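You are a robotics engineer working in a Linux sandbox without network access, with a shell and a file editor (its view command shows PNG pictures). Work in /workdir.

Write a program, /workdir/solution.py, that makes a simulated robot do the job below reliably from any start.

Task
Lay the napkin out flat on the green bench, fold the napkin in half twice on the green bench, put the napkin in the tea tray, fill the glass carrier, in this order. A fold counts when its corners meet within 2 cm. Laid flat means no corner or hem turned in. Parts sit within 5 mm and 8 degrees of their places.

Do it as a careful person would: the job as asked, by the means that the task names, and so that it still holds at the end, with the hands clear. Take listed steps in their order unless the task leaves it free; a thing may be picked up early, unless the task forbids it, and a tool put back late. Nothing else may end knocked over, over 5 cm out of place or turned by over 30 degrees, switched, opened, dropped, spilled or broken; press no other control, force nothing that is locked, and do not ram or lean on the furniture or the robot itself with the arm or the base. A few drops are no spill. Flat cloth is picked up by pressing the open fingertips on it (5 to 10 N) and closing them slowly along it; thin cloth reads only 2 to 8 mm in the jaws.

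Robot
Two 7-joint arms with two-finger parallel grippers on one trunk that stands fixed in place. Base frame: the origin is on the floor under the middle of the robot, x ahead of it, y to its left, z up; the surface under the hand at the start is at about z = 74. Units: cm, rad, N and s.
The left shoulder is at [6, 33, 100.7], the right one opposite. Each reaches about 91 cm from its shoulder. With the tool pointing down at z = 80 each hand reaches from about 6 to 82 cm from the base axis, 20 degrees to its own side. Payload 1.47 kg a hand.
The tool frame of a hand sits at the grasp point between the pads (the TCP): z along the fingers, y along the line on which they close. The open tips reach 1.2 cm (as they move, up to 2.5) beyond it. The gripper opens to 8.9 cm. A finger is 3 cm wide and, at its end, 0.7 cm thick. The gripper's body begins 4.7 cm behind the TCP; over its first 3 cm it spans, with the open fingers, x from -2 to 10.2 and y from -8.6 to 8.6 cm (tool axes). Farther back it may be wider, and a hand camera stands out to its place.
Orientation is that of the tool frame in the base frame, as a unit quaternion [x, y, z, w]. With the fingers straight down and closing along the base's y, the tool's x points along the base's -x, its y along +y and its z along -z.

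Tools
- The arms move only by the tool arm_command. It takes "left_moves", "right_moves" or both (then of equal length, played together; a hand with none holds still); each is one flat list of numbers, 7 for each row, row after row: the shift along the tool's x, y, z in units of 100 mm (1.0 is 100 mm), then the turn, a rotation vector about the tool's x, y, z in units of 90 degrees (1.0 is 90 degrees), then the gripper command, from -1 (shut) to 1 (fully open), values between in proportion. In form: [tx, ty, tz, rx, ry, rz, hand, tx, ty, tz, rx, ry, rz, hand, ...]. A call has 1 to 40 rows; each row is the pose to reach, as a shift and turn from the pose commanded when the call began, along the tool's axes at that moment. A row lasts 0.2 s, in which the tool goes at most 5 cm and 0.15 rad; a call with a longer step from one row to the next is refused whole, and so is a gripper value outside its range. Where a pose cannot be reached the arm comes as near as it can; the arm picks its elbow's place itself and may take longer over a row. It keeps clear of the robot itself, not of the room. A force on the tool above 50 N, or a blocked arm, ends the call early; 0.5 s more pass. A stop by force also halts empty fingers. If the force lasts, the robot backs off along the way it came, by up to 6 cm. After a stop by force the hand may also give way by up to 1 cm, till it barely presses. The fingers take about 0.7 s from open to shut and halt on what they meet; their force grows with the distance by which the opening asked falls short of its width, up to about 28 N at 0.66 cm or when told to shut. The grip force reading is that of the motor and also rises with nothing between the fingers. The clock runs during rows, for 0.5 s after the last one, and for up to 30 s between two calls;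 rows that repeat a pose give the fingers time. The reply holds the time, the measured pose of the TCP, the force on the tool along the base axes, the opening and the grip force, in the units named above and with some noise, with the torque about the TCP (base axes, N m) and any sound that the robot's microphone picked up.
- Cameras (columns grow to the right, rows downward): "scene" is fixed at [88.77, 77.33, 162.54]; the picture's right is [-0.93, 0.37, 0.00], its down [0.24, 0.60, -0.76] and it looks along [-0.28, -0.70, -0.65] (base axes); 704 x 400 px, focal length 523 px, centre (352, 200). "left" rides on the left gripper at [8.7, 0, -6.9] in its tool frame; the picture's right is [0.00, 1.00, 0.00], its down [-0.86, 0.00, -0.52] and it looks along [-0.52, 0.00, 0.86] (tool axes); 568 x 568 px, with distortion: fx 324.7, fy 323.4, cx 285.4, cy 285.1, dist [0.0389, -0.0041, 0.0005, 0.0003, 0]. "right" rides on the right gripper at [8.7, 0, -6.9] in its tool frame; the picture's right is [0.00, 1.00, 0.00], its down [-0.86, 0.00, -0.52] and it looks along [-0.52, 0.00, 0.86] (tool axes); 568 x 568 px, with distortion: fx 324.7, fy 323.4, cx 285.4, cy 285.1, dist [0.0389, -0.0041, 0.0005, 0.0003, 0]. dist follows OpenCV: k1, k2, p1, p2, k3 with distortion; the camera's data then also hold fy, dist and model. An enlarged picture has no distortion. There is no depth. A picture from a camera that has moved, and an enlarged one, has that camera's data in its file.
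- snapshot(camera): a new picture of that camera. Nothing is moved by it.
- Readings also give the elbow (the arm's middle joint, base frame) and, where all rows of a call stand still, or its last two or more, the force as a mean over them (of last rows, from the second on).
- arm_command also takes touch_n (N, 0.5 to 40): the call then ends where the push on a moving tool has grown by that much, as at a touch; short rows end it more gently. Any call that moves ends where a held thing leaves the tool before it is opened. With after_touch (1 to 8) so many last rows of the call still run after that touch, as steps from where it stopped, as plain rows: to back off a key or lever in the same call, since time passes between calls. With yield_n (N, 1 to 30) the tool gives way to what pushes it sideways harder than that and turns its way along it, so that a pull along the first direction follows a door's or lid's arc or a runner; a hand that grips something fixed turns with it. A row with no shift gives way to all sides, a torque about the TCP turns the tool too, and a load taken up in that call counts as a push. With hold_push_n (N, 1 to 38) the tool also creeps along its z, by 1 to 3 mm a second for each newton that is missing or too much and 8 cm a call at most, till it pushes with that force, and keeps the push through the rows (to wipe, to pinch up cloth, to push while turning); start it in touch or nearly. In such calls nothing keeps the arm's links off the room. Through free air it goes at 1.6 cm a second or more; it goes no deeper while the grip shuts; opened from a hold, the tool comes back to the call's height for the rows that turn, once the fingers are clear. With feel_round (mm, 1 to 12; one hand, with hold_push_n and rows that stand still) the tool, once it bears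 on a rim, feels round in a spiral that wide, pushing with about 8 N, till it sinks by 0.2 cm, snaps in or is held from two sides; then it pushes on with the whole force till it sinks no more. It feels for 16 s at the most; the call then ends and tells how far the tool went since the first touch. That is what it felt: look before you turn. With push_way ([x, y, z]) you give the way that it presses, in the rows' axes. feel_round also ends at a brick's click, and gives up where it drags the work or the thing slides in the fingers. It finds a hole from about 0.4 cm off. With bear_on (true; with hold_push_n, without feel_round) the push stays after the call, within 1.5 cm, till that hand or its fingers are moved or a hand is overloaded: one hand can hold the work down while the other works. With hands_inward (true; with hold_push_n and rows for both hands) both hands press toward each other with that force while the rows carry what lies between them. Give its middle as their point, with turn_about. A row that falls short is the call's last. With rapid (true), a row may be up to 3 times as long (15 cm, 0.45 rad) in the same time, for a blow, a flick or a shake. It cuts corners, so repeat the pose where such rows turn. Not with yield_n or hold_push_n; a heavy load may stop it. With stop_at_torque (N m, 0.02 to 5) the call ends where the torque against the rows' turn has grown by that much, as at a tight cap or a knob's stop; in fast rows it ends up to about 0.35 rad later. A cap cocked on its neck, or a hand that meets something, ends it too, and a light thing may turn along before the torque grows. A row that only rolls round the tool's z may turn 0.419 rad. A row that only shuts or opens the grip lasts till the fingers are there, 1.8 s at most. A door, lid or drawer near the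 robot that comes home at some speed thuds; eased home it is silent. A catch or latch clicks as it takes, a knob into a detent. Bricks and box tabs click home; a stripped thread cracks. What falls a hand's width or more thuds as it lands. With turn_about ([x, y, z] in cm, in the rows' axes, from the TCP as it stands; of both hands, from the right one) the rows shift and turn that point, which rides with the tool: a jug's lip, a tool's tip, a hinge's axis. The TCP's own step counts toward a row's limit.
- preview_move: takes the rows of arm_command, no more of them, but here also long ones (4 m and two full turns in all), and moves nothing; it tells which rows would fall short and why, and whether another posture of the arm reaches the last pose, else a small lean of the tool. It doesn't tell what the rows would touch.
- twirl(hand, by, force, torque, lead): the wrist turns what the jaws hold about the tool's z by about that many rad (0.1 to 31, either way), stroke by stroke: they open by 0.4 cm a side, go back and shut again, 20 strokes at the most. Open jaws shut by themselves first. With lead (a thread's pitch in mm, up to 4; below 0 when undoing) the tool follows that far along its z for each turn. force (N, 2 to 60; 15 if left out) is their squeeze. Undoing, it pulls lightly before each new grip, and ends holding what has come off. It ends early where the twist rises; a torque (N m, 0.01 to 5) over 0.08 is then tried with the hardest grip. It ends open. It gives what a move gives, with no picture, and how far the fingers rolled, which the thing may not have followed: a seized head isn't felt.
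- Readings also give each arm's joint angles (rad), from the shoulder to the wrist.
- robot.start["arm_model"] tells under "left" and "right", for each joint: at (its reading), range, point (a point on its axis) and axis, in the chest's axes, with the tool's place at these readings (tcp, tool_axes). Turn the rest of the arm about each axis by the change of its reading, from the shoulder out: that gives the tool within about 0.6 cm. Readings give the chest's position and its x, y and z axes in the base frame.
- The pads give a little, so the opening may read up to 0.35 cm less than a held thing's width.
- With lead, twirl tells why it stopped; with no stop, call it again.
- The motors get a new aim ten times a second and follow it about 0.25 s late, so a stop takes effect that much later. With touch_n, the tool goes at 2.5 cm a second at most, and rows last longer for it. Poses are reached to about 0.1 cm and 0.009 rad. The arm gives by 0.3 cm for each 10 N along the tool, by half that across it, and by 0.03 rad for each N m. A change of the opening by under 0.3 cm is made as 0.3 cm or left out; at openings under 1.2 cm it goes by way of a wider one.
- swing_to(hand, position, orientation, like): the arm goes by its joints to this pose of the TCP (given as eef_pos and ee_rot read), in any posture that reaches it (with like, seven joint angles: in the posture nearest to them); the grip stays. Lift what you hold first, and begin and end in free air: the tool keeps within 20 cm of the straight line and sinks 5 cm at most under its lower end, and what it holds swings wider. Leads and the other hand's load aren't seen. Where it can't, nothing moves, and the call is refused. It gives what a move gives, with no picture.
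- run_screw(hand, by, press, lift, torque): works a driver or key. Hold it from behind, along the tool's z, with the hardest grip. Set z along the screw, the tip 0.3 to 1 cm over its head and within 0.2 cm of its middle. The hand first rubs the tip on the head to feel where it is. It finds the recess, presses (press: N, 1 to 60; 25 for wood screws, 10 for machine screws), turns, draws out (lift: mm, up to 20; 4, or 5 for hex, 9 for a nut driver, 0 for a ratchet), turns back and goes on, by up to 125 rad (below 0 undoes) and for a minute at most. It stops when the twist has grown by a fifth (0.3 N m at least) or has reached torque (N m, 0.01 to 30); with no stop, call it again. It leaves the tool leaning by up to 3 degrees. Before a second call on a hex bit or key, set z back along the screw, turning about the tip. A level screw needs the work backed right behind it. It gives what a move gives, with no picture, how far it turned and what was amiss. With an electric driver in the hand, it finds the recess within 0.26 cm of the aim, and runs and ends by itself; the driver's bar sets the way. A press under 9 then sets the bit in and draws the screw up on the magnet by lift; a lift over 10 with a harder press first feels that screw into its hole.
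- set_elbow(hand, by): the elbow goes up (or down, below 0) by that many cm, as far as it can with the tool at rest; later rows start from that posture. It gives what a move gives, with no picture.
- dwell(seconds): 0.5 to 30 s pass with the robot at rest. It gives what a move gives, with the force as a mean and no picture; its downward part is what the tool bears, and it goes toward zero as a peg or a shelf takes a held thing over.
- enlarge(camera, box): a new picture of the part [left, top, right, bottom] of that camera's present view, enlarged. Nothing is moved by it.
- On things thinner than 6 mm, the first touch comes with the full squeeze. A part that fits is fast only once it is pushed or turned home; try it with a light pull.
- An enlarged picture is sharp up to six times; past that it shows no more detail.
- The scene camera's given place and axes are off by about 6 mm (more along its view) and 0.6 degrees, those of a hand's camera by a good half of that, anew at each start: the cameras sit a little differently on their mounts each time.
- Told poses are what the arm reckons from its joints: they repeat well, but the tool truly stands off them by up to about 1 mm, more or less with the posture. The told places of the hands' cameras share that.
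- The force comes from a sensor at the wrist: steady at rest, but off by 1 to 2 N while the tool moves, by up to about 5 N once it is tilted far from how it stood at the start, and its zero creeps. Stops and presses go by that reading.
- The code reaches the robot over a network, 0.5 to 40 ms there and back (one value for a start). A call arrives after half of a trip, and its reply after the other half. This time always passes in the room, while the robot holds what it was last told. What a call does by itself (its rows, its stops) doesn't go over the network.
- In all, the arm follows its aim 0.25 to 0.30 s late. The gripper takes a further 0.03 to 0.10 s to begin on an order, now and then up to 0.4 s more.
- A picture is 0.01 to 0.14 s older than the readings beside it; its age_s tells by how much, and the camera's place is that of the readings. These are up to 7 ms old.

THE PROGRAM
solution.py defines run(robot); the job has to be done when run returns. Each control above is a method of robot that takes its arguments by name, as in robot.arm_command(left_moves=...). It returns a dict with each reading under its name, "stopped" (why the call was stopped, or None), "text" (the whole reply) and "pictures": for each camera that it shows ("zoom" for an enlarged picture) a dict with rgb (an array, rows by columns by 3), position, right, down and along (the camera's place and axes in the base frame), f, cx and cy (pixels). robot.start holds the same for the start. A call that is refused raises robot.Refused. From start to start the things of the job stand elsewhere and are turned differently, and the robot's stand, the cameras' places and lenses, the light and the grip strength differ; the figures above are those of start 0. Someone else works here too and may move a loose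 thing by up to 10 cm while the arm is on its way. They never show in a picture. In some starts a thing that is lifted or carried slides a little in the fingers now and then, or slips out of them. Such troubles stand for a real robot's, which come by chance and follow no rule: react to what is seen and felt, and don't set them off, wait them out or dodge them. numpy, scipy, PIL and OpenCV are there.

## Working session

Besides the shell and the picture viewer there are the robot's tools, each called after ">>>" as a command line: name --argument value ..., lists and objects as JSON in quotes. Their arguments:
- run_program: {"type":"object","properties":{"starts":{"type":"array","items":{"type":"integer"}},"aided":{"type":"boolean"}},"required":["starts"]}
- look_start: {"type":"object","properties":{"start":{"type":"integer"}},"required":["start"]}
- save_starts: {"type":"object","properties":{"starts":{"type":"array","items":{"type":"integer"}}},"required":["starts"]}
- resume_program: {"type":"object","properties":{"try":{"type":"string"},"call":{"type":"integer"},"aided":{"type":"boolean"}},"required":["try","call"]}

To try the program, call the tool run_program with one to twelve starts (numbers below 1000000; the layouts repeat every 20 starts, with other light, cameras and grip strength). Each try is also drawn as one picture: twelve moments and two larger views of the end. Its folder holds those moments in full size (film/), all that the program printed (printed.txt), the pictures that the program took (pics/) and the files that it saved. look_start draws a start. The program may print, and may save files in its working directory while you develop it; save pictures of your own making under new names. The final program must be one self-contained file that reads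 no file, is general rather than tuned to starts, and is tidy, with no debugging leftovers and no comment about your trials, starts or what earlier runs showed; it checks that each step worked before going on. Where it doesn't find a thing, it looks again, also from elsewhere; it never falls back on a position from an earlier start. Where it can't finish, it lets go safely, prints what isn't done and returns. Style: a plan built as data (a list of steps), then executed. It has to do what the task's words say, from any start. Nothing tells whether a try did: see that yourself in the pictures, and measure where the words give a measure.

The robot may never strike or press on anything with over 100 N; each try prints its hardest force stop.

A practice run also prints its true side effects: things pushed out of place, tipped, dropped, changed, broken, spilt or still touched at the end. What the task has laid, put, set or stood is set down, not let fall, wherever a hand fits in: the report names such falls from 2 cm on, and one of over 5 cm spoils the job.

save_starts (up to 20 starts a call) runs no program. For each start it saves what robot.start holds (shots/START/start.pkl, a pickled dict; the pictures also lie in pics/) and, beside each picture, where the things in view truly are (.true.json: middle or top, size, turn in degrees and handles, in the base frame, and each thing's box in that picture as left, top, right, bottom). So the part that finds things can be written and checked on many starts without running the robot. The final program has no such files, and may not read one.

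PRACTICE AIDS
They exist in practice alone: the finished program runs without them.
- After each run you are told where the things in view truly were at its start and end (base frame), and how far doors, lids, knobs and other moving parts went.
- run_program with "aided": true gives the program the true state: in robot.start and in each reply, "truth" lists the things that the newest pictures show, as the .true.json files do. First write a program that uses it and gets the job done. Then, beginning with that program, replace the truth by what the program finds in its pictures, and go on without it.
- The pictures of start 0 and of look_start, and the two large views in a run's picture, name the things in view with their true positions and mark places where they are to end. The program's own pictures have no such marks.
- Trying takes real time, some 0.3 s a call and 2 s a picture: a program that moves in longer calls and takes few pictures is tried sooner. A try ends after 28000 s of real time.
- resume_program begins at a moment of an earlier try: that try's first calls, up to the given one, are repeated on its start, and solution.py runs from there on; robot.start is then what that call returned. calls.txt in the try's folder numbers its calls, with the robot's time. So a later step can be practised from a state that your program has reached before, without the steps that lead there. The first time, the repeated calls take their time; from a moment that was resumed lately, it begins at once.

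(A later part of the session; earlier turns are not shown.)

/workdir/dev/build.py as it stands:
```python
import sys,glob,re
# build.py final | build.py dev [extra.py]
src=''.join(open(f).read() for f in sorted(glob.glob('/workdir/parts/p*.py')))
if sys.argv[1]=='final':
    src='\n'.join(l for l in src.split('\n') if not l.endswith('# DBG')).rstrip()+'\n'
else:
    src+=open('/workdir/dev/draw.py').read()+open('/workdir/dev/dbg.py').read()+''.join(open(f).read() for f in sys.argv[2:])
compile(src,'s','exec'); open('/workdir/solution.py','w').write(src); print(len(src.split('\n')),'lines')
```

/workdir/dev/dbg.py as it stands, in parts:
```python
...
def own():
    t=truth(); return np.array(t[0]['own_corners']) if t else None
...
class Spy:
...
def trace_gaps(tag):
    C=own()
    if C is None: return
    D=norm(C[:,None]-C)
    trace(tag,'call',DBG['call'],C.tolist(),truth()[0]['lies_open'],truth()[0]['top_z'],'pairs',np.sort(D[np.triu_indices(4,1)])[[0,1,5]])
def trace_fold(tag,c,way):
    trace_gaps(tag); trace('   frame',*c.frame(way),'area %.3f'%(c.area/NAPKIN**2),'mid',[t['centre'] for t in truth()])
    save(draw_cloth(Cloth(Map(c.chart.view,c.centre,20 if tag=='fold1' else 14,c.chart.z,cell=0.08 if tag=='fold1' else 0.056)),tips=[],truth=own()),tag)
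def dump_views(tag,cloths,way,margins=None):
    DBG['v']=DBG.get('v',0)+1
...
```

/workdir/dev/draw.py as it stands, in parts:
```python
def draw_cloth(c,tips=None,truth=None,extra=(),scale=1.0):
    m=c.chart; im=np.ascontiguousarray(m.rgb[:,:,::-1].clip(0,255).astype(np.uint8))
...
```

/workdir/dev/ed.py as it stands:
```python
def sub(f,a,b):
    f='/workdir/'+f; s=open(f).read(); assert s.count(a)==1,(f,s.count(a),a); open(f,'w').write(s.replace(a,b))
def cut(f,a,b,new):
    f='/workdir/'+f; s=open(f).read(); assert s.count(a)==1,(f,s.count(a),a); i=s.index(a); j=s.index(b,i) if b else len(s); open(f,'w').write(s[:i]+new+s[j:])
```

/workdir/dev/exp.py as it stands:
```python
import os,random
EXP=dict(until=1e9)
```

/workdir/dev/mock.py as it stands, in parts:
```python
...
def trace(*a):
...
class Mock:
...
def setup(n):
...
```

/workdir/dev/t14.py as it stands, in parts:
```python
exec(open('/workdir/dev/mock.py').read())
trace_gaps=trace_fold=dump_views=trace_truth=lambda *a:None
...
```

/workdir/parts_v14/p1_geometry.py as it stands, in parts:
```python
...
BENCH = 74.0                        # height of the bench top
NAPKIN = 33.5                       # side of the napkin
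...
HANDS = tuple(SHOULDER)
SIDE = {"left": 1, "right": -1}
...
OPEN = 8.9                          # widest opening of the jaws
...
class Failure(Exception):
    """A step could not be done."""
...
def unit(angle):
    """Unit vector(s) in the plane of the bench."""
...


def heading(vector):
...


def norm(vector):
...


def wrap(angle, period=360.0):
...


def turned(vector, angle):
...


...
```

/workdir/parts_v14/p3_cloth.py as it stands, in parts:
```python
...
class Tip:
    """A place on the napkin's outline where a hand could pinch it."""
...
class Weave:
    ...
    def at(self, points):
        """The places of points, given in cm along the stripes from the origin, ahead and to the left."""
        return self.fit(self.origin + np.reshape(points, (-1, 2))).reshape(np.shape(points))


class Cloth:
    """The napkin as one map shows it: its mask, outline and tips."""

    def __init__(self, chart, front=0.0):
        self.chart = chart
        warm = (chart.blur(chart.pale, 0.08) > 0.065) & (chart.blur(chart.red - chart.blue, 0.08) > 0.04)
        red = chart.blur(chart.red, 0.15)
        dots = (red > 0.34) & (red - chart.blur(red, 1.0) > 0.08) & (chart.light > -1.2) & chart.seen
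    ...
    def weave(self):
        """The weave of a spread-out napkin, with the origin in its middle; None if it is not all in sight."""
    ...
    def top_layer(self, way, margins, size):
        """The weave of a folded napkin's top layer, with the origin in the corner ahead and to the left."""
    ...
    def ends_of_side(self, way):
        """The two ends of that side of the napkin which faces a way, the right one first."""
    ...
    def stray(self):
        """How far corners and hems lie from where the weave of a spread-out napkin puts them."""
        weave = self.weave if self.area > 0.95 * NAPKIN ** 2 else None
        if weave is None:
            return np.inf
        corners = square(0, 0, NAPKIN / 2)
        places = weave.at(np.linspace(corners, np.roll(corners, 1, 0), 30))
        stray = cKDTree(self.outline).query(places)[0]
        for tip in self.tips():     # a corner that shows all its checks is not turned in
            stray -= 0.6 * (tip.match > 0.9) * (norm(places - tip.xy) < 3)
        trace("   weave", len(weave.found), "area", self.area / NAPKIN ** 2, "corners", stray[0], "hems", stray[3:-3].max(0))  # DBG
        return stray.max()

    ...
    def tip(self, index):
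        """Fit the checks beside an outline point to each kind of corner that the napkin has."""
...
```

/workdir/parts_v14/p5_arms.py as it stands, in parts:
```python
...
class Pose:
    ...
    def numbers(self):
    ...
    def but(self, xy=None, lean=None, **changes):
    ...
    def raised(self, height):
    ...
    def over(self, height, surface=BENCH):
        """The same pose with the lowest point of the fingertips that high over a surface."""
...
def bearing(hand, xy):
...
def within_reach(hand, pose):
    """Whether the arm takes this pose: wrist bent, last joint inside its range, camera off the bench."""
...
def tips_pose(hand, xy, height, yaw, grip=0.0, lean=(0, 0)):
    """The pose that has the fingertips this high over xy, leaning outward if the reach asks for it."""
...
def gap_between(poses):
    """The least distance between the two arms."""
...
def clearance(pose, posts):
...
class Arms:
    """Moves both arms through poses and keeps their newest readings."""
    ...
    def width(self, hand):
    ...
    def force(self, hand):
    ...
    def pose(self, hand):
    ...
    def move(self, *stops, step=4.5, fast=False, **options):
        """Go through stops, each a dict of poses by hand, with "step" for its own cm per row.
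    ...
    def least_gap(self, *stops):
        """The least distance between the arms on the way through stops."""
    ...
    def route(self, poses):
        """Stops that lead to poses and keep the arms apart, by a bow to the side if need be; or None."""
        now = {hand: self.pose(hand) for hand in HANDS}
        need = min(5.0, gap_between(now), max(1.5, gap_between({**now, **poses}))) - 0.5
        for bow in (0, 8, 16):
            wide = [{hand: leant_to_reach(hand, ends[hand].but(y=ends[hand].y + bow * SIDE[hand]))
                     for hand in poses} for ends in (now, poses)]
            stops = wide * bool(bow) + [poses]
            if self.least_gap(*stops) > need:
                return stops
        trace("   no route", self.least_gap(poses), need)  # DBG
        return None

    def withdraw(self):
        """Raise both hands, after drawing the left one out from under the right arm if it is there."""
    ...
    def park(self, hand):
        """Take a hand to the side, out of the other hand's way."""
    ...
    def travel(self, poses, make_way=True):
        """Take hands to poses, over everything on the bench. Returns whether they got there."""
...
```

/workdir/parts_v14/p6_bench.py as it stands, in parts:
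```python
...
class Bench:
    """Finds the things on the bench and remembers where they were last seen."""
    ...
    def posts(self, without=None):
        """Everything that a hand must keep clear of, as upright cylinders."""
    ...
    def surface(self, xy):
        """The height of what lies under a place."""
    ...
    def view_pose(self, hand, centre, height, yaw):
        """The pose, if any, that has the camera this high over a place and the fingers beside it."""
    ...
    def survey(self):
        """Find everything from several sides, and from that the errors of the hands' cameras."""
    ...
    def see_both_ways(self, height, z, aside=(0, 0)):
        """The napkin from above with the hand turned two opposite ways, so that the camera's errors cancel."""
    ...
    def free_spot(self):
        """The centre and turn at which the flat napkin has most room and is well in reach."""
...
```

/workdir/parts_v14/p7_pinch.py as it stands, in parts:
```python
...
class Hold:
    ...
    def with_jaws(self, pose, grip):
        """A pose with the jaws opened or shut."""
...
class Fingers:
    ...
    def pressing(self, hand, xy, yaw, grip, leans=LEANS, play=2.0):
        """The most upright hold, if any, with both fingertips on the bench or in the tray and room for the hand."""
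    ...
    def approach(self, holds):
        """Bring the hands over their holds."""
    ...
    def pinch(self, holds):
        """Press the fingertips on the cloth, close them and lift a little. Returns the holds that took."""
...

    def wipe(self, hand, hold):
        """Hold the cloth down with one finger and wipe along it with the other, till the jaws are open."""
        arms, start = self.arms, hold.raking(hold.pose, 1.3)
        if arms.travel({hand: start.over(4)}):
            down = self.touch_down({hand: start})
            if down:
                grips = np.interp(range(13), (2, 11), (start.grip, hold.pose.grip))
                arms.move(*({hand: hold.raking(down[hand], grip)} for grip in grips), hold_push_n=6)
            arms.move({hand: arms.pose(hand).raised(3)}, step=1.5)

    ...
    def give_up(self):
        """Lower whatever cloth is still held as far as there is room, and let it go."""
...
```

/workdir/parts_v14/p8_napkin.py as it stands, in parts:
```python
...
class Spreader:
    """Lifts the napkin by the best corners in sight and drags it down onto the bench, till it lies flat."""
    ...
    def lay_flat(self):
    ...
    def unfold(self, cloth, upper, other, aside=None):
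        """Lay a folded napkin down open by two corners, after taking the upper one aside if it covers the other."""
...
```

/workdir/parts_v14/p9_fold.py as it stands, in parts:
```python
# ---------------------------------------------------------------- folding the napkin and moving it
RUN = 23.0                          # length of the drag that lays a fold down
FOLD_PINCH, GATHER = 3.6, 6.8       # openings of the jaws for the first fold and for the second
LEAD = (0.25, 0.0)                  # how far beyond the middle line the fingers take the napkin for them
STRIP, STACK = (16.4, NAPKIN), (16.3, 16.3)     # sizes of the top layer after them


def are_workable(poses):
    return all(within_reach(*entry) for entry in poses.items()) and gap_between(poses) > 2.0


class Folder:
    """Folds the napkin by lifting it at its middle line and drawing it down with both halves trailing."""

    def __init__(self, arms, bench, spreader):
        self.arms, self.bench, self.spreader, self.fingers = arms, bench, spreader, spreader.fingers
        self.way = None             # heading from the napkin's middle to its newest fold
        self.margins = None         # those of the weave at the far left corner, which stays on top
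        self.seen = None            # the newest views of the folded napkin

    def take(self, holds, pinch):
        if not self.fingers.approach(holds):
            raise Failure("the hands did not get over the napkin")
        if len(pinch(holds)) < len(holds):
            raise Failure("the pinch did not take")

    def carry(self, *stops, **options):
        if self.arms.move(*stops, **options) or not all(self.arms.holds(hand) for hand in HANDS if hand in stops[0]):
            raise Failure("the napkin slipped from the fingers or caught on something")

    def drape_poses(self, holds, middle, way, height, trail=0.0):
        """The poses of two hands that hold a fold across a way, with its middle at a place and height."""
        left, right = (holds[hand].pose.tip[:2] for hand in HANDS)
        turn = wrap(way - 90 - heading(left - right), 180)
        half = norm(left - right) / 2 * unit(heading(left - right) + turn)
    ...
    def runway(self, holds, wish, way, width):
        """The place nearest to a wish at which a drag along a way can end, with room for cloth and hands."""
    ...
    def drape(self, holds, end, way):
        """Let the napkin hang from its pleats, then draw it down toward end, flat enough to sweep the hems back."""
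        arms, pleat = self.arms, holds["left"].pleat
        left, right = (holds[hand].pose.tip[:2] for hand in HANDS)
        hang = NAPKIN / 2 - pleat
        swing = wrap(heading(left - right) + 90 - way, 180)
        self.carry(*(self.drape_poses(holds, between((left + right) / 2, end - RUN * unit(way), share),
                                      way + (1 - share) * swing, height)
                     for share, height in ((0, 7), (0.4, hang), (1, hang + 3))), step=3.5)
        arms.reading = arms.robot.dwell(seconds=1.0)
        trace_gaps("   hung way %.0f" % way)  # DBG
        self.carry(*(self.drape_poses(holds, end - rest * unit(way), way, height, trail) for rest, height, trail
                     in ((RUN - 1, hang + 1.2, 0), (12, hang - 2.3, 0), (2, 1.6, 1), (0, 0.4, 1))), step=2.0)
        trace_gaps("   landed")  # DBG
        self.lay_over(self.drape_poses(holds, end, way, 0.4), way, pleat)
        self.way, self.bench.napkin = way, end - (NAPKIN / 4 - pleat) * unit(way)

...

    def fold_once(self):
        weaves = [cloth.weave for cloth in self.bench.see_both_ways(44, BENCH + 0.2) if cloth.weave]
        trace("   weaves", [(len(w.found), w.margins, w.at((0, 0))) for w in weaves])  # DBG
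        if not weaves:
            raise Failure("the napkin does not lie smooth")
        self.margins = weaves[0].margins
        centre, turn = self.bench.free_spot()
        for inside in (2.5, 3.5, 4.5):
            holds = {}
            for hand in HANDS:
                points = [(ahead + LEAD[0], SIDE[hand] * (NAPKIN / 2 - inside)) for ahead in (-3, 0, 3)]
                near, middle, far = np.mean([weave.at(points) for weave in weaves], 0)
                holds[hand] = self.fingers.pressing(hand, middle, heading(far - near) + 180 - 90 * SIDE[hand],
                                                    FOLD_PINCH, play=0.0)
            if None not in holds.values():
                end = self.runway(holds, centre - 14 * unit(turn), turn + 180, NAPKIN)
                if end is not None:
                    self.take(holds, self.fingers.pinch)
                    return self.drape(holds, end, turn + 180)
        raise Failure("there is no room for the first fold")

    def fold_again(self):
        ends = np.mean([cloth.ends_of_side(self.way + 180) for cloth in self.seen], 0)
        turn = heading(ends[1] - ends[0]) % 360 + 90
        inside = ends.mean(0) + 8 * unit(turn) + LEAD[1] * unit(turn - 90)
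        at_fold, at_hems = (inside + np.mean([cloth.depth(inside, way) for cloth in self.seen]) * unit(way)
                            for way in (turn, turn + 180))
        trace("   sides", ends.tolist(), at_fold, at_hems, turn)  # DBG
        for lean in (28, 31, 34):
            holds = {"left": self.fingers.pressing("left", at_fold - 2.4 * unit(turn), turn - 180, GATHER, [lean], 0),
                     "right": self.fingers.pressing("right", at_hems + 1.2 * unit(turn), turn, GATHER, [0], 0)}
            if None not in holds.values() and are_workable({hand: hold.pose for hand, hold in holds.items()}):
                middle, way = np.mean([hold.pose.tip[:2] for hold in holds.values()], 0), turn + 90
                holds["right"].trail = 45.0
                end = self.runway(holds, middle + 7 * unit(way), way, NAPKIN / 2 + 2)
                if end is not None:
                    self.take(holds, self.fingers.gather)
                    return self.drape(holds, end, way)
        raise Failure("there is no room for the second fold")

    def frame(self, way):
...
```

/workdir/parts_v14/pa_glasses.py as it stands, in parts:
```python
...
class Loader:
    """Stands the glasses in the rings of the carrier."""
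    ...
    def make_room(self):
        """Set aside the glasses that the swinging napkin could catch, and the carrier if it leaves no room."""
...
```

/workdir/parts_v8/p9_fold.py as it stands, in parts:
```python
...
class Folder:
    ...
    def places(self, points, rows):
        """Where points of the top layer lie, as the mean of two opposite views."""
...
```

```bash
cd /workdir; python3 - <<'E'
exec(open('dev/ed.py').read())
f='parts/p3_cloth.py'
sub(f,'''        return self.fit(self.origin + np.reshape(points, (-1, 2))).reshape(np.shape(points))
''','''        return self.fit(self.origin + np.reshape(points, (-1, 2))).reshape(np.shape(points))

    def local(self, places):
        """The points that lie at these places."""
        points = self.found.mean(0) - self.origin
        back = np.linalg.inv(self.at(points + np.eye(2)) - self.at(points))
        for _ in range(7):
            points = points + (places - self.at(points)) @ back
        return points
''')
sub(f,"self.area > 0.95 * NAPKIN ** 2 else","self.area > 0.92 * NAPKIN ** 2 else")
f='parts/p7_pinch.py'
sub(f,'''    def wipe(self, hand, hold):''','''    def smooth(self, holds):
        """Open the jaws with the fingertips bearing lightly on the cloth, which draws wide pleats flat."""
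        arms, shut = self.arms, {hand: self.arms.pose(hand) for hand in holds}

        def opened(share, height):
            return {hand: holds[hand].with_jaws(pose, share * holds[hand].pose.grip)
                    .over(height - 0.15, self.bench.surface(pose.tip[:2])) for hand, pose in shut.items()}

        arms.move(*({**opened(share, height), "rows": 2, "step": 1.5}
                    for share, height in ((0, 0.4), (0.25, 0.1), (0.5, 0), (0.75, 0), (1, 0), (1, 0))))
        trace("   ironed", [(arms.force(h), arms.pose(h).z) for h in holds])  # DBG
        arms.move({hand: arms.pose(hand).raised(5) for hand in holds}, step=2.0)

    def wipe(self, hand, hold):''')
open('parts/p9_fold.py','w').write('''# ---------------------------------------------------------------- folding the napkin and moving it
RUN = 23.0                          # length of the drag that lays a fold down
FOLD_PINCH, GATHER = 3.6, 6.8       # openings of the jaws for the first fold and for the second
LEAD = (0.25, 0.1)                  # how far beyond the middle line the fingers take the napkin for them
TOP_LAYER = {1: (16.4, NAPKIN), 2: (16.3, 16.3)}    # its size after one fold and after two


def are_workable(poses):
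    return all(within_reach(*entry) for entry in poses.items()) and gap_between(poses) > 2.0


class Folder:
    """Folds the napkin by lifting it at its middle line and drawing it down with both halves trailing."""

    def __init__(self, arms, bench, spreader):
        self.arms, self.bench, self.spreader, self.fingers = arms, bench, spreader, spreader.fingers
        self.folds = 0              # how many it has; 0 also while it is lifted
        self.ahead = None           # heading from the first fold to the hems
        self.margins = None         # those of the weave at the far left corner, which stays on top
        self.seen = []              # the newest views of the folded napkin
        self.tops = []              # and those that show a smooth top layer, each with its weave

    def take(self, holds, pinch, least, most):
        """Pinch pleats, and smooth them away again if one is too thin or too thick. True if they are held."""
        if not self.fingers.approach(holds):
            raise Failure("the hands did not get over the napkin")
        if len(pinch(holds)) == len(holds) and all(least < self.arms.width(hand) < most for hand in holds):
            return True
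        trace("   AGAIN", [self.arms.width(h) for h in holds])  # DBG
        self.fingers.smooth(holds)
        self.arms.withdraw()
        return False

'''+(lambda s:s[s.index('    def carry(self'):s.index('    def fold_once(self)')])(open('parts/p9_fold.py').read()).replace(
'''        self.way, self.bench.napkin = way, end - (NAPKIN / 4 - pleat) * unit(way)''','''        self.bench.napkin = end - (NAPKIN / 4 - pleat) * unit(way)''').replace(
'''        hang = NAPKIN / 2 - pleat
''','''        hang, folds, self.folds = NAPKIN / 2 - pleat, self.folds, 0
''').replace('''        self.bench.napkin = end - (NAPKIN / 4 - pleat) * unit(way)''','''        self.folds, self.bench.napkin = folds + 1, end - (NAPKIN / 4 - pleat) * unit(way)''')
+'''    def fold_once(self):
        for inside in (2.5, 3.3, 2.9, 3.7, 4.5):
            weaves = [cloth.weave for cloth in self.bench.see_both_ways(44, BENCH + 0.2) if cloth.weave]
            trace("   weaves", [(len(w.found), w.margins, w.at((0, 0))) for w in weaves])  # DBG
            if not weaves:
                raise Failure("the napkin does not lie smooth")
            self.margins, (centre, self.ahead) = weaves[0].margins, self.bench.free_spot()
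            holds = {}
            for hand in HANDS:
                points = [(ahead + LEAD[0], SIDE[hand] * (NAPKIN / 2 - inside)) for ahead in (-3, 0, 3)]
                near, middle, far = np.mean([weave.at(points) for weave in weaves], 0)
                holds[hand] = self.fingers.pressing(hand, middle, heading(far - near) + 180 - 90 * SIDE[hand],
                                                    FOLD_PINCH, play=0.0)
            if None not in holds.values():
                end = self.runway(holds, centre - 14 * unit(self.ahead), self.ahead + 180, NAPKIN)
                if end is not None and self.take(holds, self.fingers.pinch, 0.175, 0.5):
                    return self.drape(holds, end, self.ahead + 180)
        raise Failure("the fingers got no even hold on the napkin's middle")

    def fold_again(self):
        for at_fold, at_hems in ((2.4, 1.8), (2.9, 1.3), (2.0, 2.3), (2.4, 1.8)):
            if not self.tops:
                raise Failure("the folded napkin does not lie smooth")
            outline = np.vstack(self.outlines())
            beside = outline[np.abs(outline[:, 1] + NAPKIN / 2) < 4, 0]
            fold, hems = np.median(beside[beside < -8]), min(0.0, np.median(beside[beside > -8]))
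            lines = {"left": (fold + at_fold, LEAD[1] + 0.2), "right": (hems - at_hems, LEAD[1])}
            lines = {hand: self.top_at([(ahead, lead - NAPKIN / 2 + aside) for aside in (-3.4, 0, 3.4)])
                     for hand, (ahead, lead) in lines.items()}
            trace("   sides", fold, hems, [(l[1], heading(l[2] - l[0])) for l in lines.values()])  # DBG
            holds, end = self.second_holds(lines)
            if self.take(holds, self.fingers.gather, 0.225, 0.5):
                return self.drape(holds, end, self.ahead - 90)
            self.look()
        raise Failure("the fingers got no even hold on the folded napkin")

    def second_holds(self, lines):
        """Holds with the jaws closing along these lines, the left hand leant under the right; and the drag's end."""
        for lean in (28, 31, 34):
            holds = {hand: self.fingers.pressing(hand, middle, heading(left - right) - 90 * SIDE[hand], GATHER,
                                                 [lean * (hand == "left")], 0)
                     for hand, (right, middle, left) in lines.items()}
            if None not in holds.values() and are_workable({hand: hold.pose for hand, hold in holds.items()}):
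                middle, way = np.mean([hold.pose.tip[:2] for hold in holds.values()], 0), self.ahead - 90
                holds["right"].trail = 45.0
                end = self.runway(holds, middle + 7 * unit(way), way, NAPKIN / 2 + 2)
                if end is not None:
                    return holds, end
        raise Failure("there is no room for the second fold")

    def frame(self, way):
        return [np.mean(values, 0) for values in zip(*(cloth.frame(way) for cloth in self.seen))]

    def shift(self, goal, square_to):
        """Gather the folded napkin beside its fold, draw it down at a goal and smooth it there."""
        arms, floor = self.arms, self.bench.surface(goal) - BENCH
        middle, turn, size = self.frame(self.ahead - 90)
        offset = (size[0] / 2 - 1.6 - OPEN / 2) * unit(turn) + 2.0 * unit(turn + 90)
        hold = self.fingers.pressing("right", middle + offset, turn - 90, OPEN, play=0.0)
        self.folds = 0
        if hold is None:
            raise Failure("there is no room to take the folded napkin")
        hold.way = turn     # the finger nearer to the corners stays where it is, so that they stay together
        if not self.take({"right": hold}, self.fingers.gather, 0.1, OPEN):
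            raise Failure("the fingers got no hold on the folded napkin")
        swing = wrap(square_to - turn, 90)
        start, way = arms.pose("right"), turn + swing
        end = goal + turned(offset, swing) - (hold.pleat - 1) * unit(way)

        def at(ahead, height):
            return {"right": tips_pose("right", end + ahead * unit(way), floor + height, hold.pose.yaw + swing)}

        self.carry(*({"right": start.but(xy=start.xy - back * unit(turn)).over(height)}
                     for back, height in ((2, 4), (4, 10.5))), step=2.0)
        trace_gaps("   up")  # DBG
        # The tray's rim sweeps the hanging corners back, and the step back at the end turns the fold forward.
        descent = ((-18, 10), (-13, 7.5), (-9, 6.5), (-3.5, 4.9)) if floor else ((-9, 10), (-3.5, 5.6))
        self.carry(at(*descent[0]), step=3.0)
        self.carry(*(at(*stop) for stop in descent[1:]), at(1, 2.2), at(0, 0.7), step=1.2)
        trace_gaps("   landed %s" % arms.force("right"))  # DBG
        self.fingers.smooth({"right": hold})
        self.folds, self.ahead, self.bench.napkin = 2, way + 90, goal

    def put_in_tray(self):
        self.shift(self.bench.tray[:2], self.bench.tray[2])

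    def look(self):
        """Look at the folded napkin and read the weave of its top layer."""
        z = self.bench.surface(self.bench.napkin) + 0.3 + 0.1 * self.folds
        view = (43, z) if self.folds == 1 else (32, z, 4 * unit(self.ahead + 45))
        self.seen = self.bench.see_both_ways(*view)
        self.ahead = self.frame(self.ahead)[1]
        self.tops = [(cloth, weave) for cloth in self.seen
                     if (weave := cloth.top_layer(self.ahead, self.margins, np.array(TOP_LAYER[self.folds])))]
        dump_views("strip" if self.folds == 1 else "stack" if z < BENCH + 0.7 else "tray", self.seen, self.ahead + 90 + 90 * self.folds, self.margins)  # DBG
        trace_fold("fold%d" % self.folds if z < BENCH + 0.7 else "tray", self.seen[0], self.ahead + 90 + 90 * self.folds)  # DBG

    def top_at(self, points):
        """The places of points of the top layer, given from its far left corner."""
        return np.mean([weave.at(points) for _, weave in self.tops], 0)

    def outlines(self):
        """The outline in each view, as points given in the same way."""
        return [weave.local(cloth.outline) for cloth, weave in self.tops]

    def lay_out(self):
        """Lay the napkin out flat, after opening it if it is folded."""
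        if self.folds == 2 and self.bench.surface(self.bench.napkin) > BENCH:
            self.shift(*self.bench.free_spot())
            self.look()
        folds, self.folds = self.folds, 0
        if folds == 2:
            self.open_stack()
        elif folds == 1 and self.tops:
            self.open_strip()
        self.spreader.lay_flat()

    def open_strip(self):
        left, right = self.top_at([(0, 0), (0, -NAPKIN)])
        self.spreader.unfold(self.seen[0], Tip(left, (self.ahead + 180, self.ahead + 270), match=1.0, shared=1),
                             Tip(right, (self.ahead + 90, self.ahead + 180), match=1.0, shared=0))

    def open_stack(self):
        middle, turn, _ = self.frame(self.ahead)
        axes, outer = unit(turn + np.array([0, 90])), self.seen[0].ends_of_side(turn)[1]
        top = self.top_at((0, 0)) if self.tops else None
        if top is None or norm(top - outer) > 3:
            top = outer - (0.8, 1.2) @ axes
        upper, other = (Tip(xy, (turn + 180, turn + 270), match=1.0, shared=0)
                        for xy in (top, outer - (0.8, 0.8) @ axes))
        self.spreader.unfold(self.seen[0], upper, other, middle - 11 * axes[1])

''')
E
cat > dev/x23.py <<'E'
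def gap_now(n):
    C=own(); return np.sort(norm(C[:,None]-C)[np.triu_indices(4,1)])[n]
def probe(F,side,ds):
    arms,b=F.arms,F.bench
    if not F.tops: return
    def P(d): return np.array([-d*.7071,-d*.7071 if side==0 else -NAPKIN+d*.7071])
    way=heading(F.top_at(P(0))-F.top_at(P(4)))
    yaw=min((way+90)%180+np.array([0,180]),key=lambda y:abs(y-arms.pose('right').yaw)+1e3*(not 35<y-bearing('right',F.top_at(P(0)))<325))
    s=b.surface(b.napkin)-BENCH
    poses=[tips_pose('right',F.top_at(P(d))+0.7*unit(way),s+0.04*F.folds,yaw) for d in ds]
    if min(clearance(p,b.posts()) for p in poses)<0.2: trace('   probe no room'); return
    if not arms.travel({'right':poses[0].raised(2)}): return
    arms.move({'right':poses[0].raised(1.5),'rows':4}); f0=arms.force('right')[2]; out=[]; L0=np.mean([w.local(own()[:,:2]) for c,w in F.tops],0)
    for d,p in zip(ds,poses):
        arms.move({'right':arms.pose('right').but(z=p.z+1.0)},{'right':p.raised(1.0)},{'right':p.raised(0.4)},{'right':p,'step':0.2},{'right':p,'rows':3})
        out.append((d,'%d'%round(1000*(arms.pose('right').tip[2]-s-BENCH)),round(arms.force('right')[2]-f0,2)))
    arms.move({'right':arms.pose('right').raised(3)},step=1.5)
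    L=np.mean([w.local(own()[:,:2]) for c,w in F.tops],0)
    trace('PROBE',F.folds,side,round(s,1),out,'before',L0.round(2).tolist(),'after',L.round(2).tolist(),'lean',norm(poses[0].lean).round())
def run(robot):
    global LEAD
    v=int(os.getcwd().split('start')[-1]); robot=Spy(robot); rnd=random.Random(v); EXP['until']=560
    arms=Arms(robot); bench=Bench(arms); S=Spreader(arms,bench); F=Folder(arms,bench,S); L=Loader(arms,bench); fails=0
    while fails<6 and DBG['t']<EXP['until']:
        try:
            if not bench.known: bench.survey()
            EXP.update(shift1=LEAD[0],shift2=LEAD[1]); trace('EXP',EXP)
            L.make_room(); F.lay_out(); trace('DONE lay_flat'); trace('FLAT',0,own().tolist())
            F.fold_once(); F.look()
            if v%3==0:
                for side in (0,1): probe(F,side,(4,1.4,0.7,-1.5))
                F.look()
            if gap_now(1)>2.0 and DBG['t']<430: trace('UNFOLD strip'); continue
            F.fold_again(); F.look(); probe(F,0,(4,2.0,1.5,1.0,0.5,-2)); trace_gaps('   probed')
            if gap_now(5)<2.6:
                F.put_in_tray(); F.look(); probe(F,0,(4,2.0,1.5,1.0,0.5)); trace_gaps('   probed')
            if DBG['t']>EXP['until']-130: break
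            trace('UNFOLD stack')
        except Failure as e:
            trace('FAIL',e); fails+=1; L.give_up(); S.fingers.give_up(); S.held={}
            if isinstance(e,Moved): bench.known=False
        except Exception as e:
            import traceback; trace('FAIL EXC',traceback.format_exc()); fails+=3; S.fingers.give_up(); S.held={}
E
cat dev/mock.py | head -60
```

```text
exec(open('/workdir/solution.py').read())
import pickle,sys,json,glob,copy
sys.path.insert(0,'/workdir/dev'); from vx import loadpic
os.chdir('/workdir/viz')
QUIET=[False]
_tr=trace
def trace(*a):
    if not QUIET[0]: print(*a)
def save(im,tag): pass
def trace_move(arms,goal):
    for h,p in goal.items():
        if not within_reach(h,p): print('      (out of model reach)',h,p.numbers)
    g=gap_between({h:arms.pose(h) for h in HANDS})
    if g<0: print('      (gap)',g,[arms.pose(h).numbers for h in HANDS])
class Mock:
    class Refused(Exception): pass
    def __init__(s,n=4):
        s.start=pickle.load(open(f'/workdir/shots/{n}/start.pkl','rb')); s.r={k:v for k,v in s.start.items() if k!='pictures'}; s.r['text']=''; s.r['stopped']=None; s.pic=None; s.t=0; s.thick=0.2
    def set(s,h,place,axes):
        s.r=copy.deepcopy(s.r); s.r[h+'_eef_pos']=list(place); s.r[h+'_ee_rot']=list(Rotation.from_matrix(axes).as_quat())
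        lean=axes[:2,2]/np.sinc(np.arccos(np.clip(-axes[2,2],-1,1))/np.pi)*180/np.pi
        yaw=-heading((Pose(0,0,0,0,*lean).axes.T@axes)[:2,0]); sg=1 if h=='left' else -1
        s.r[h+'_joint angles']=[0,0,0,2,0,1,sg*np.radians(wrap(yaw-bearing(h,np.array(place[:2]))-180))]
    def arm_command(s,**kw):
        for h in HANDS:
            if h+'_moves' in kw:
                rows=np.reshape(kw[h+'_moves'],(-1,7)); row=rows[3 if 'touch_n' in kw and len(rows)>3 else -1]; ax=Rotation.from_quat(s.r[h+'_ee_rot']).as_matrix()
                d=np.diff(np.vstack([np.zeros(7),rows]),axis=0); lim=3 if kw.get('rapid') else 1
                if norm(d[:,:3]).max()>0.5*lim or norm(d[:,3:6]).max()*np.pi/2>0.15*lim: print('      (too long a row)',norm(d[:,:3]).max(),norm(d[:,3:6]).max()*np.pi/2)
                s.set(h,np.array(s.r[h+'_eef_pos'])+10*ax@row[:3],ax@Rotation.from_rotvec(row[3:6]*np.pi/2).as_matrix())
                s.r[h+'_gripper_width']=max((row[6]+1)/2*OPEN,s.thick); n=len(rows)
        s.t+=0.2*n+0.5; s.r['time_s']=s.t
        return s.r
    def swing_to(s,hand,position,orientation,like): s.set(hand,position,Rotation.from_quat(orientation).as_matrix()); return s.r
    def dwell(s,seconds): return s.r
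    def snapshot(s,camera): return {'pictures':{camera:s.pic}}
def setup(n):
    r=Mock(n); arms=Arms(r); b=Bench(arms); T=json.load(open(glob.glob(f'/workdir/shots/{n}/pics/*scene.true.json')[0]))['things']
    for t in T:
        if t['name']=='tea tray' and 'centre' in t: b.tray=np.array([*t['centre'][:2],wrap(t['yaw'],90)])
        if t['name']=='glass carrier': b.carrier=np.array([*t['centre'][:2],wrap(t['yaw'],90)])
        if t['name']=='chai glass': b.glasses.append(np.array(t['centre'][:2]))
        if t['name']=='napkin': b.napkin=np.array(t['centre'][:2]); b.front=b.napkin[0]-21.7
    if b.tray is None: b.tray=np.array([b.napkin[0],b.napkin[1]-32,0])
    return r,arms,bTraceback (most recent call last):
  File "<stdin>", line 63, in <module>
  File "<stdin>", line 63, in <lambda>
ValueError: substring not found
```

```bash
cd /workdir; cat > parts/p9_fold.py <<'E'
# ---------------------------------------------------------------- folding the napkin and moving it
RUN = 23.0                          # length of the drag that lays a fold down
FOLD_PINCH, GATHER = 3.6, 6.8       # openings of the jaws for the first fold and for the second
LEAD = (0.25, 0.1)                  # how far beyond the middle line the fingers take the napkin for them
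TOP_LAYER = {1: (16.4, NAPKIN), 2: (16.3, 16.3)}    # its size after one fold and after two


def are_workable(poses):
    return all(within_reach(*entry) for entry in poses.items()) and gap_between(poses) > 2.0


class Folder:
    """Folds the napkin by lifting it at its middle line and drawing it down with both halves trailing."""

    def __init__(self, arms, bench, spreader):
        self.arms, self.bench, self.spreader, self.fingers = arms, bench, spreader, spreader.fingers
        self.folds = 0              # how many it has; 0 also while it is lifted
        self.ahead = None           # heading from the first fold to the hems
        self.margins = None         # those of the weave at the far left corner, which stays on top
        self.seen = []              # the newest views of the folded napkin
        self.tops = []              # and those that show a smooth top layer, each with its weave

    def take(self, holds, pinch, least, most):
        """Pinch pleats, and smooth them away again if one is too thin or too thick. True if they are held."""
        if not self.fingers.approach(holds):
            raise Failure("the hands did not get over the napkin")
        if len(pinch(holds)) == len(holds) and all(least < self.arms.width(hand) < most for hand in holds):
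            return True
        trace("   AGAIN", [self.arms.width(h) for h in holds])  # DBG
        self.fingers.smooth(holds)
        self.arms.withdraw()
        return False

E
python3 - <<'E'
s=open('/workdir/parts_v14/p9_fold.py').read()
m=s[s.index('    def carry(self'):s.index('    def fold_once(self)')]
m=m.replace('''        self.way, self.bench.napkin = way, end - (NAPKIN / 4 - pleat) * unit(way)''','''        self.folds, self.bench.napkin = folds + 1, end - (NAPKIN / 4 - pleat) * unit(way)''').replace('''        hang = NAPKIN / 2 - pleat
''','''        hang, folds, self.folds = NAPKIN / 2 - pleat, self.folds, 0
''')
open('/workdir/parts/p9_fold.py','a').write(m)
E
cat >> parts/p9_fold.py <<'E'
    def fold_once(self):
        for inside in (2.5, 3.3, 2.9, 3.7, 4.5):
            weaves = [cloth.weave for cloth in self.bench.see_both_ways(44, BENCH + 0.2) if cloth.weave]
            trace("   weaves", [(len(w.found), w.margins, w.at((0, 0))) for w in weaves])  # DBG
            if not weaves:
                raise Failure("the napkin does not lie smooth")
            self.margins, (centre, self.ahead) = weaves[0].margins, self.bench.free_spot()
            holds = {}
            for hand in HANDS:
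                points = [(ahead + LEAD[0], SIDE[hand] * (NAPKIN / 2 - inside)) for ahead in (-3, 0, 3)]
                near, middle, far = np.mean([weave.at(points) for weave in weaves], 0)
                holds[hand] = self.fingers.pressing(hand, middle, heading(far - near) + 180 - 90 * SIDE[hand],
                                                    FOLD_PINCH, play=0.0)
            if None not in holds.values():
                end = self.runway(holds, centre - 14 * unit(self.ahead), self.ahead + 180, NAPKIN)
                if end is not None and self.take(holds, self.fingers.pinch, 0.175, 0.5):
                    return self.drape(holds, end, self.ahead + 180)
        raise Failure("the fingers got no even hold on the napkin's middle")

    def fold_again(self):
        for at_fold, at_hems in ((2.4, 1.8), (2.9, 1.3), (2.0, 2.3), (2.4, 1.8)):
            if not self.tops:
                raise Failure("the folded napkin does not lie smooth")
            outline = np.vstack(self.outlines())
            beside = outline[np.abs(outline[:, 1] + NAPKIN / 2) < 4, 0]
            fold, hems = np.median(beside[beside < -8]), min(0.0, np.median(beside[beside > -8]))
            lines = {"left": (fold + at_fold, LEAD[1] + 0.2), "right": (hems - at_hems, LEAD[1])}
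            lines = {hand: self.top_at([(ahead, lead - NAPKIN / 2 + aside) for aside in (-3.4, 0, 3.4)])
                     for hand, (ahead, lead) in lines.items()}
            trace("   sides", fold, hems, [(l[1], heading(l[2] - l[0])) for l in lines.values()])  # DBG
            holds, end = self.second_holds(lines)
            if self.take(holds, self.fingers.gather, 0.225, 0.5):
                return self.drape(holds, end, self.ahead - 90)
            self.look()
        raise Failure("the fingers got no even hold on the folded napkin")

    def second_holds(self, lines):
        """Holds with the jaws closing along these lines, the left hand leant under the right; and the drag's end."""
        for lean in (28, 31, 34):
            holds = {hand: self.fingers.pressing(hand, middle, heading(left - right) - 90 * SIDE[hand], GATHER,
                                                 [lean * (hand == "left")], 0)
                     for hand, (right, middle, left) in lines.items()}
            if None not in holds.values() and are_workable({hand: hold.pose for hand, hold in holds.items()}):
                middle, way = np.mean([hold.pose.tip[:2] for hold in holds.values()], 0), self.ahead - 90
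                holds["right"].trail = 45.0
                end = self.runway(holds, middle + 7 * unit(way), way, NAPKIN / 2 + 2)
                if end is not None:
                    return holds, end
        raise Failure("there is no room for the second fold")

    def frame(self, way):
        return [np.mean(values, 0) for values in zip(*(cloth.frame(way) for cloth in self.seen))]

    def shift(self, goal, square_to):
        """Gather the folded napkin beside its fold, draw it down at a goal and smooth it there."""
        arms, floor = self.arms, self.bench.surface(goal) - BENCH
        middle, turn, size = self.frame(self.ahead - 90)
        offset = (size[0] / 2 - 1.6 - OPEN / 2) * unit(turn) + 2.0 * unit(turn + 90)
        hold = self.fingers.pressing("right", middle + offset, turn - 90, OPEN, play=0.0)
        self.folds = 0
        if hold is None:
            raise Failure("there is no room to take the folded napkin")
        hold.way = turn     # the finger nearer to the corners stays where it is, so that they stay together
        if not self.take({"right": hold}, self.fingers.gather, 0.1, OPEN):
            raise Failure("the fingers got no hold on the folded napkin")
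        swing = wrap(square_to - turn, 90)
        start, way = arms.pose("right"), turn + swing
        end = goal + turned(offset, swing) - (hold.pleat - 1) * unit(way)

        def at(ahead, height):
            return {"right": tips_pose("right", end + ahead * unit(way), floor + height, hold.pose.yaw + swing)}

        self.carry(*({"right": start.but(xy=start.xy - back * unit(turn)).over(height)}
                     for back, height in ((2, 4), (4, 10.5))), step=2.0)
        trace_gaps("   up")  # DBG
        # The tray's rim sweeps the hanging corners back, and the step back at the end turns the fold forward.
        descent = ((-18, 10), (-13, 7.5), (-9, 6.5), (-3.5, 4.9)) if floor else ((-9, 10), (-3.5, 5.6))
        self.carry(at(*descent[0]), step=3.0)
        self.carry(*(at(*stop) for stop in descent[1:]), at(1, 2.2), at(0, 0.7), step=1.2)
        trace_gaps("   landed %s" % arms.force("right"))  # DBG
        self.fingers.smooth({"right": hold})
        self.folds, self.ahead, self.bench.napkin = 2, way + 90, goal

    def put_in_tray(self):
        self.shift(self.bench.tray[:2], self.bench.tray[2])

    def look(self):
        """Look at the folded napkin and read the weave of its top layer."""
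        z = self.bench.surface(self.bench.napkin) + 0.3 + 0.1 * self.folds
        view = (43, z) if self.folds == 1 else (32, z, 4 * unit(self.ahead + 45))
        self.seen = self.bench.see_both_ways(*view)
        self.ahead = self.frame(self.ahead)[1]
        self.tops = [(cloth, weave) for cloth in self.seen
                     if (weave := cloth.top_layer(self.ahead, self.margins, np.array(TOP_LAYER[self.folds])))]
        dump_views("strip" if self.folds == 1 else "stack" if z < BENCH + 0.7 else "tray", self.seen, self.ahead + 90 + 90 * self.folds, self.margins)  # DBG
        trace_fold("fold%d" % self.folds if z < BENCH + 0.7 else "tray", self.seen[0], self.ahead + 90 + 90 * self.folds)  # DBG

    def top_at(self, points):
        """The places of points of the top layer, given from its far left corner."""
        return np.mean([weave.at(points) for _, weave in self.tops], 0)

    def outlines(self):
        """The outline in each view, as points given in the same way."""
        return [weave.local(cloth.outline) for cloth, weave in self.tops]

    def lay_out(self):
        """Lay the napkin out flat, after opening it if it is folded."""
        if self.folds == 2 and self.bench.surface(self.bench.napkin) > BENCH:
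            self.shift(*self.bench.free_spot())
            self.look()
        folds, self.folds = self.folds, 0
        if folds == 2:
            self.open_stack()
        elif folds == 1 and self.tops:
            self.open_strip()
        self.spreader.lay_flat()

    def open_strip(self):
        left, right = self.top_at([(0, 0), (0, -NAPKIN)])
        self.spreader.unfold(self.seen[0], Tip(left, (self.ahead + 180, self.ahead + 270), match=1.0, shared=1),
                             Tip(right, (self.ahead + 90, self.ahead + 180), match=1.0, shared=0))

    def open_stack(self):
        middle, turn, _ = self.frame(self.ahead)
        axes, outer = unit(turn + np.array([0, 90])), self.seen[0].ends_of_side(turn)[1]
        top = self.top_at((0, 0)) if self.tops else None
        if top is None or norm(top - outer) > 3:
            top = outer - (0.8, 1.2) @ axes
        upper, other = (Tip(xy, (turn + 180, turn + 270), match=1.0, shared=0)
                        for xy in (top, outer - (0.8, 0.8) @ axes))
        self.spreader.unfold(self.seen[0], upper, other, middle - 11 * axes[1])


E
python3 dev/build.py dev dev/exp.py dev/x23.py
cat > dev/t11.py <<'E'
exec(open('/workdir/dev/mock.py').read())
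import time
trace_gaps=trace_fold=dump_views=trace_truth=lambda *a:None
def trace(*a):
    if 'runway' in a[0] or 'no route' in a[0] or 'holds' in a[0] or 'PROBE' in a[0] or 'probe' in a[0] or 'AGAIN' in a[0]: print('   ',*a[:5])
Mock.set_elbow=lambda s,**k:s.r
own=lambda:np.zeros((4,3))
class W:
    found=range(100); margins=np.array([.46,.46])
    def __init__(s,c,t): s.c,s.t=c,t
    def at(s,p): return s.c+np.array(p)@unit(s.t+np.array([0,90]))
    def local(s,p): return (p-s.c)@unit(s.t+np.array([0,90])).T
class C:
    def __init__(s,mid,turn,size):
        s.m,s.t,s.s=mid,turn,np.array(size); s.weave=W(mid,turn); s.centre=mid; s.area=np.prod(size)
        k=np.array([(1,1),(-1,1),(-1,-1),(1,-1)])*s.s/2; s.outline=s.weave.at(np.linspace(k,np.roll(k,1,0),100).reshape(-1,2))
    def frame(s,way):
        k=round((way-s.t)/90); return s.m,s.t+90*k,s.s[::-1] if k%2 else s.s
    def ends_of_side(s,way):
        m,t,z=s.frame(way); return np.array([m+(z/2*(1,k))@unit(t+np.array([0,90])) for k in (-1,1)])
    def top_layer(s,way,mg,size): return W(s.ends_of_side(way)[1],s.frame(way)[1])
for n in map(int,sys.argv[1].split(',')) if len(sys.argv)>1 else range(20):
    r,arms,b=setup(n); r.thick=0.3; S=Spreader(arms,b); F=Folder(arms,b,S); c,t=b.free_spot(); arms.aside['right']=b.tray[1]-4; print(n,c,t); t0=time.time(); arms.raise_elbows=lambda:0; S.lay_flat=lambda:0
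    def look(cl): 
        arms.park('left'); b.view_pose('right',cl.m,36,270) and arms.travel({"right":b.view_pose("right",cl.m,36,270)}); b.see_both_ways=lambda *a:[cl,cl]
        if F.folds: F.look()
    om=arms.move; worst=[9,9]
    def move(*stops,**k):
        for s in stops:
            for h in HANDS:
                if h in s and s[h].z<90: worst[0]=min(worst[0],clearance(s[h],b.posts()))
        g=arms.least_gap(*[{h:s[h] for h in HANDS if h in s} for s in stops]); worst[1]=min(worst[1],g)
        if g<0.5: print('      gap %.1f'%g,sys._getframe(1).f_code.co_name,[[s[h].numbers[:6].round() for h in HANDS if h in s] for s in stops])
        return om(*stops,**k)
    arms.move=move
    def rep(tag): print('    ',tag,'worst',np.round(worst,1)); worst[:]=9,9
    try:
        look(C(c,t,(33.5,33.5))); F.fold_once(); rep('fold1'); st=C(b.napkin,F.ahead,(17,33.5))
        look(st); [probe(F,s,(4,1,-1.5)) for s in (0,1)]; rep('probe'); F.lay_out(); rep('open strip'); F.folds=1; b.napkin=st.m
        look(st); r.thick=0.6; oa=F.look
        def again(): r.thick=0.3; look.__call__; arms.park('left'); oa()
        F.look=again; F.fold_again(); F.look=oa; rep('fold2'); st=C(b.napkin,F.ahead,(17,17))
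        look(st); probe(F,0,(4,1,-2)); rep('probe'); F.lay_out(); rep('open stack'); F.folds=2; b.napkin=st.m
        look(st); F.put_in_tray(); rep('tray')
        look(C(b.napkin,F.ahead,(17,17))); probe(F,0,(4,1,.5)); rep('probe'); F.shift(c,t); rep('back')
    except Failure as e: print('    FAIL',e)
E
timeout 500 python3 dev/t11.py 2,6,14
```

```text
2267 lines
2 [ 48.75 -13.35] 6.0
       runway (np.float64(0.1), array([ 34.77, -14.32])) [ 34.83 -14.81]
     fold1 worst [1.4 6.1]
    PROBE 1 0 0.0 [(4, '40', np.float64(0.0)), (1, '40', np.float64(0.0)), (-1.5, '40', np.float64(0.0))]
       probe no room
     probe worst [0.6 9. ]
    holds 4.687104193437488 6.0 hem {'left': (array([48.02,  3.92]), 1.0, (0, 0), array([96., -1.,  7.]), 366), 'right': (array([ 51.52, -29.4 ]), 1.0, (0, 0), array([186.,  -0.,  -0.]), 276)}
     open strip worst [0.5 8.6]
       runway (np.float64(0.2), array([ 42.43, -21.35])) [ 42.32 -20.36]
       AGAIN [0.6, 0.6]
       runway (np.float64(0.2), array([ 42.92, -21.3 ])) [ 42.82 -20.31]
     fold2 worst [1.  2.4]
    PROBE 2 0 0.0 [(4, '80', np.float64(0.0)), (1, '80', np.float64(0.0)), (-2, '80', np.float64(0.0))]
     probe worst [1.7 9. ]
    holds 3.5428149145202212 6.0 hem {'left': (array([49.26, -7.89]), 1.0, (0, 0), array([186.,  -0.,  -0.]), 456), 'right': (array([ 45.54, -30.91]), 1.0, (0, 0), array([186.,   0.,  -0.]), 276)}
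     open stack worst [1.  3.9]
     tray worst [1.8 9. ]
    PROBE 2 0 0.4 [(4, '80', np.float64(0.0)), (1, '80', np.float64(0.0)), (0.5, '80', np.float64(0.0))]
     probe worst [0.8 9. ]
     back worst [2.7 9. ]
6 [ 50.05 -29.55] 0.0
       runway (np.float64(0.0), array([ 36.05, -29.55])) [ 36.05 -29.55]
     fold1 worst [2.6 6.1]
    PROBE 1 0 0.0 [(4, '40', np.float64(0.0)), (1, '40', np.float64(0.0)), (-1.5, '40', np.float64(0.0))]
       probe no room
     probe worst [0.4 9. ]
    holds 0.271256976647702 0.0 hem {'left': (array([ 51.12, -12.8 ]), 1.0, (0, 0), array([180.,  -0.,   0.]), 450), 'right': (array([ 51.12, -46.3 ]), 1.0, (0, 0), array([180.,  -0.,   0.]), 270)}
     open strip worst [0. 9.]
       runway (np.float64(0.0), array([ 42.92, -36.35])) [ 42.92 -36.35]
       AGAIN [0.6, 0.6]
       runway (np.float64(0.0), array([ 43.42, -36.35])) [ 43.42 -36.35]
      gap 0.1 carry [[array([ 36., -29.,  84.,   0.,  28.,   0.]), array([ 50., -29.,  84., 180.,   0.,   0.])], [array([ 36., -23.,  90.,   0.,  28.,   0.]), array([ 50., -23.,  90., 180.,   0.,   0.])], [array([ 36., -13.,  93.,   1.,  28.,   0.]), array([ 50., -13.,  93., 181.,   0.,   0.])]]
     fold2 worst [2.4 0.1]
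    PROBE 2 0 0.0 [(4, '80', np.float64(0.0)), (1, '80', np.float64(0.0)), (-2, '80', np.float64(0.0))]
     probe worst [4.5 9. ]
    holds 1.4028149145202218 0.0 hem {'left': (array([ 51.12, -23.67]), 1.0, (0, 0), array([ 90.,  -0., -14.]), 360), 'right': (array([ 45.03, -46.18]), 1.0, (0, 0), array([180.,   0.,   0.]), 270)}
      (out of model reach) left [ 64.42 -16.65  77.34 180.    21.    -0.     0.  ]
      (out of model reach) left [ 64.42 -16.65  76.84 180.    21.    -0.     0.  ]
     open stack worst [-0.   2.9]
     tray worst [1.8 9. ]
    PROBE 2 0 0.4 [(4, '80', np.float64(0.0)), (1, '80', np.float64(0.0)), (0.5, '80', np.float64(0.0))]
     probe worst [0.8 9. ]
     back worst [2.7 9. ]
14 [ 50.25 -27.05] 0.0
       runway (np.float64(0.46436644273229677), array([ 36.25, -27.55])) [ 36.25 -27.05]
     fold1 worst [1.2 6.1]
       probe no room
       probe no room
     probe worst [9 9]
    holds 3.74825011575683 0.0 hem {'left': (array([ 51.33, -10.8 ]), 1.0, (0, 0), array([180.,  -0.,  -0.]), 450), 'right': (array([ 51.33, -44.3 ]), 1.0, (0, 0), array([90., -0.,  0.]), 360)}
      (out of model reach) left [ 64.81 -13.35  77.32 180.    14.     0.     0.  ]
      (out of model reach) left [ 64.81 -13.35  76.82 180.    14.     0.     0.  ]
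     open strip worst [0.7 9. ]
       runway (np.float64(0.0), array([ 43.12, -34.35])) [ 43.12 -34.35]
       AGAIN [0.6, 0.6]
       runway (np.float64(0.0), array([ 43.62, -34.35])) [ 43.62 -34.35]
     fold2 worst [1.3 0.7]
    PROBE 2 0 0.0 [(4, '80', np.float64(0.0)), (1, '80', np.float64(0.0)), (-2, '80', np.float64(0.0))]
     probe worst [5.8 9. ]
    holds 4.3278149145202205 0.0 hem {'left': (array([ 51.33, -21.67]), 1.0, (0, 0), array([180.,  14.,   0.]), 450), 'right': (array([ 45.23, -44.17]), 1.0, (0, 0), array([180.,  -0.,   0.]), 270)}
     open stack worst [1.2 4.1]
     tray worst [1.8 9. ]
    PROBE 2 0 0.4 [(4, '80', np.float64(0.0)), (1, '80', np.float64(0.0)), (0.5, '80', np.float64(0.0))]
     probe worst [0.8 9. ]
     back worst [2.7 9. ]
```

```bash
cd /workdir; python3 - <<'E'
exec(open('dev/ed.py').read())
sub('dev/x23.py',"""    if min(clearance(p,b.posts()) for p in poses)<0.2: trace('   probe no room'); return
""","""    ok=[clearance(p,b.posts())>0.2 for p in poses]; ds=[d for d,o in zip(ds,ok) if o]; poses=[d for d,o in zip(poses,ok) if o]
    if len(ds)<2: trace('   probe no room'); return
""")
E
python3 dev/build.py dev dev/exp.py dev/x23.py
```

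```text
2268 lines
```

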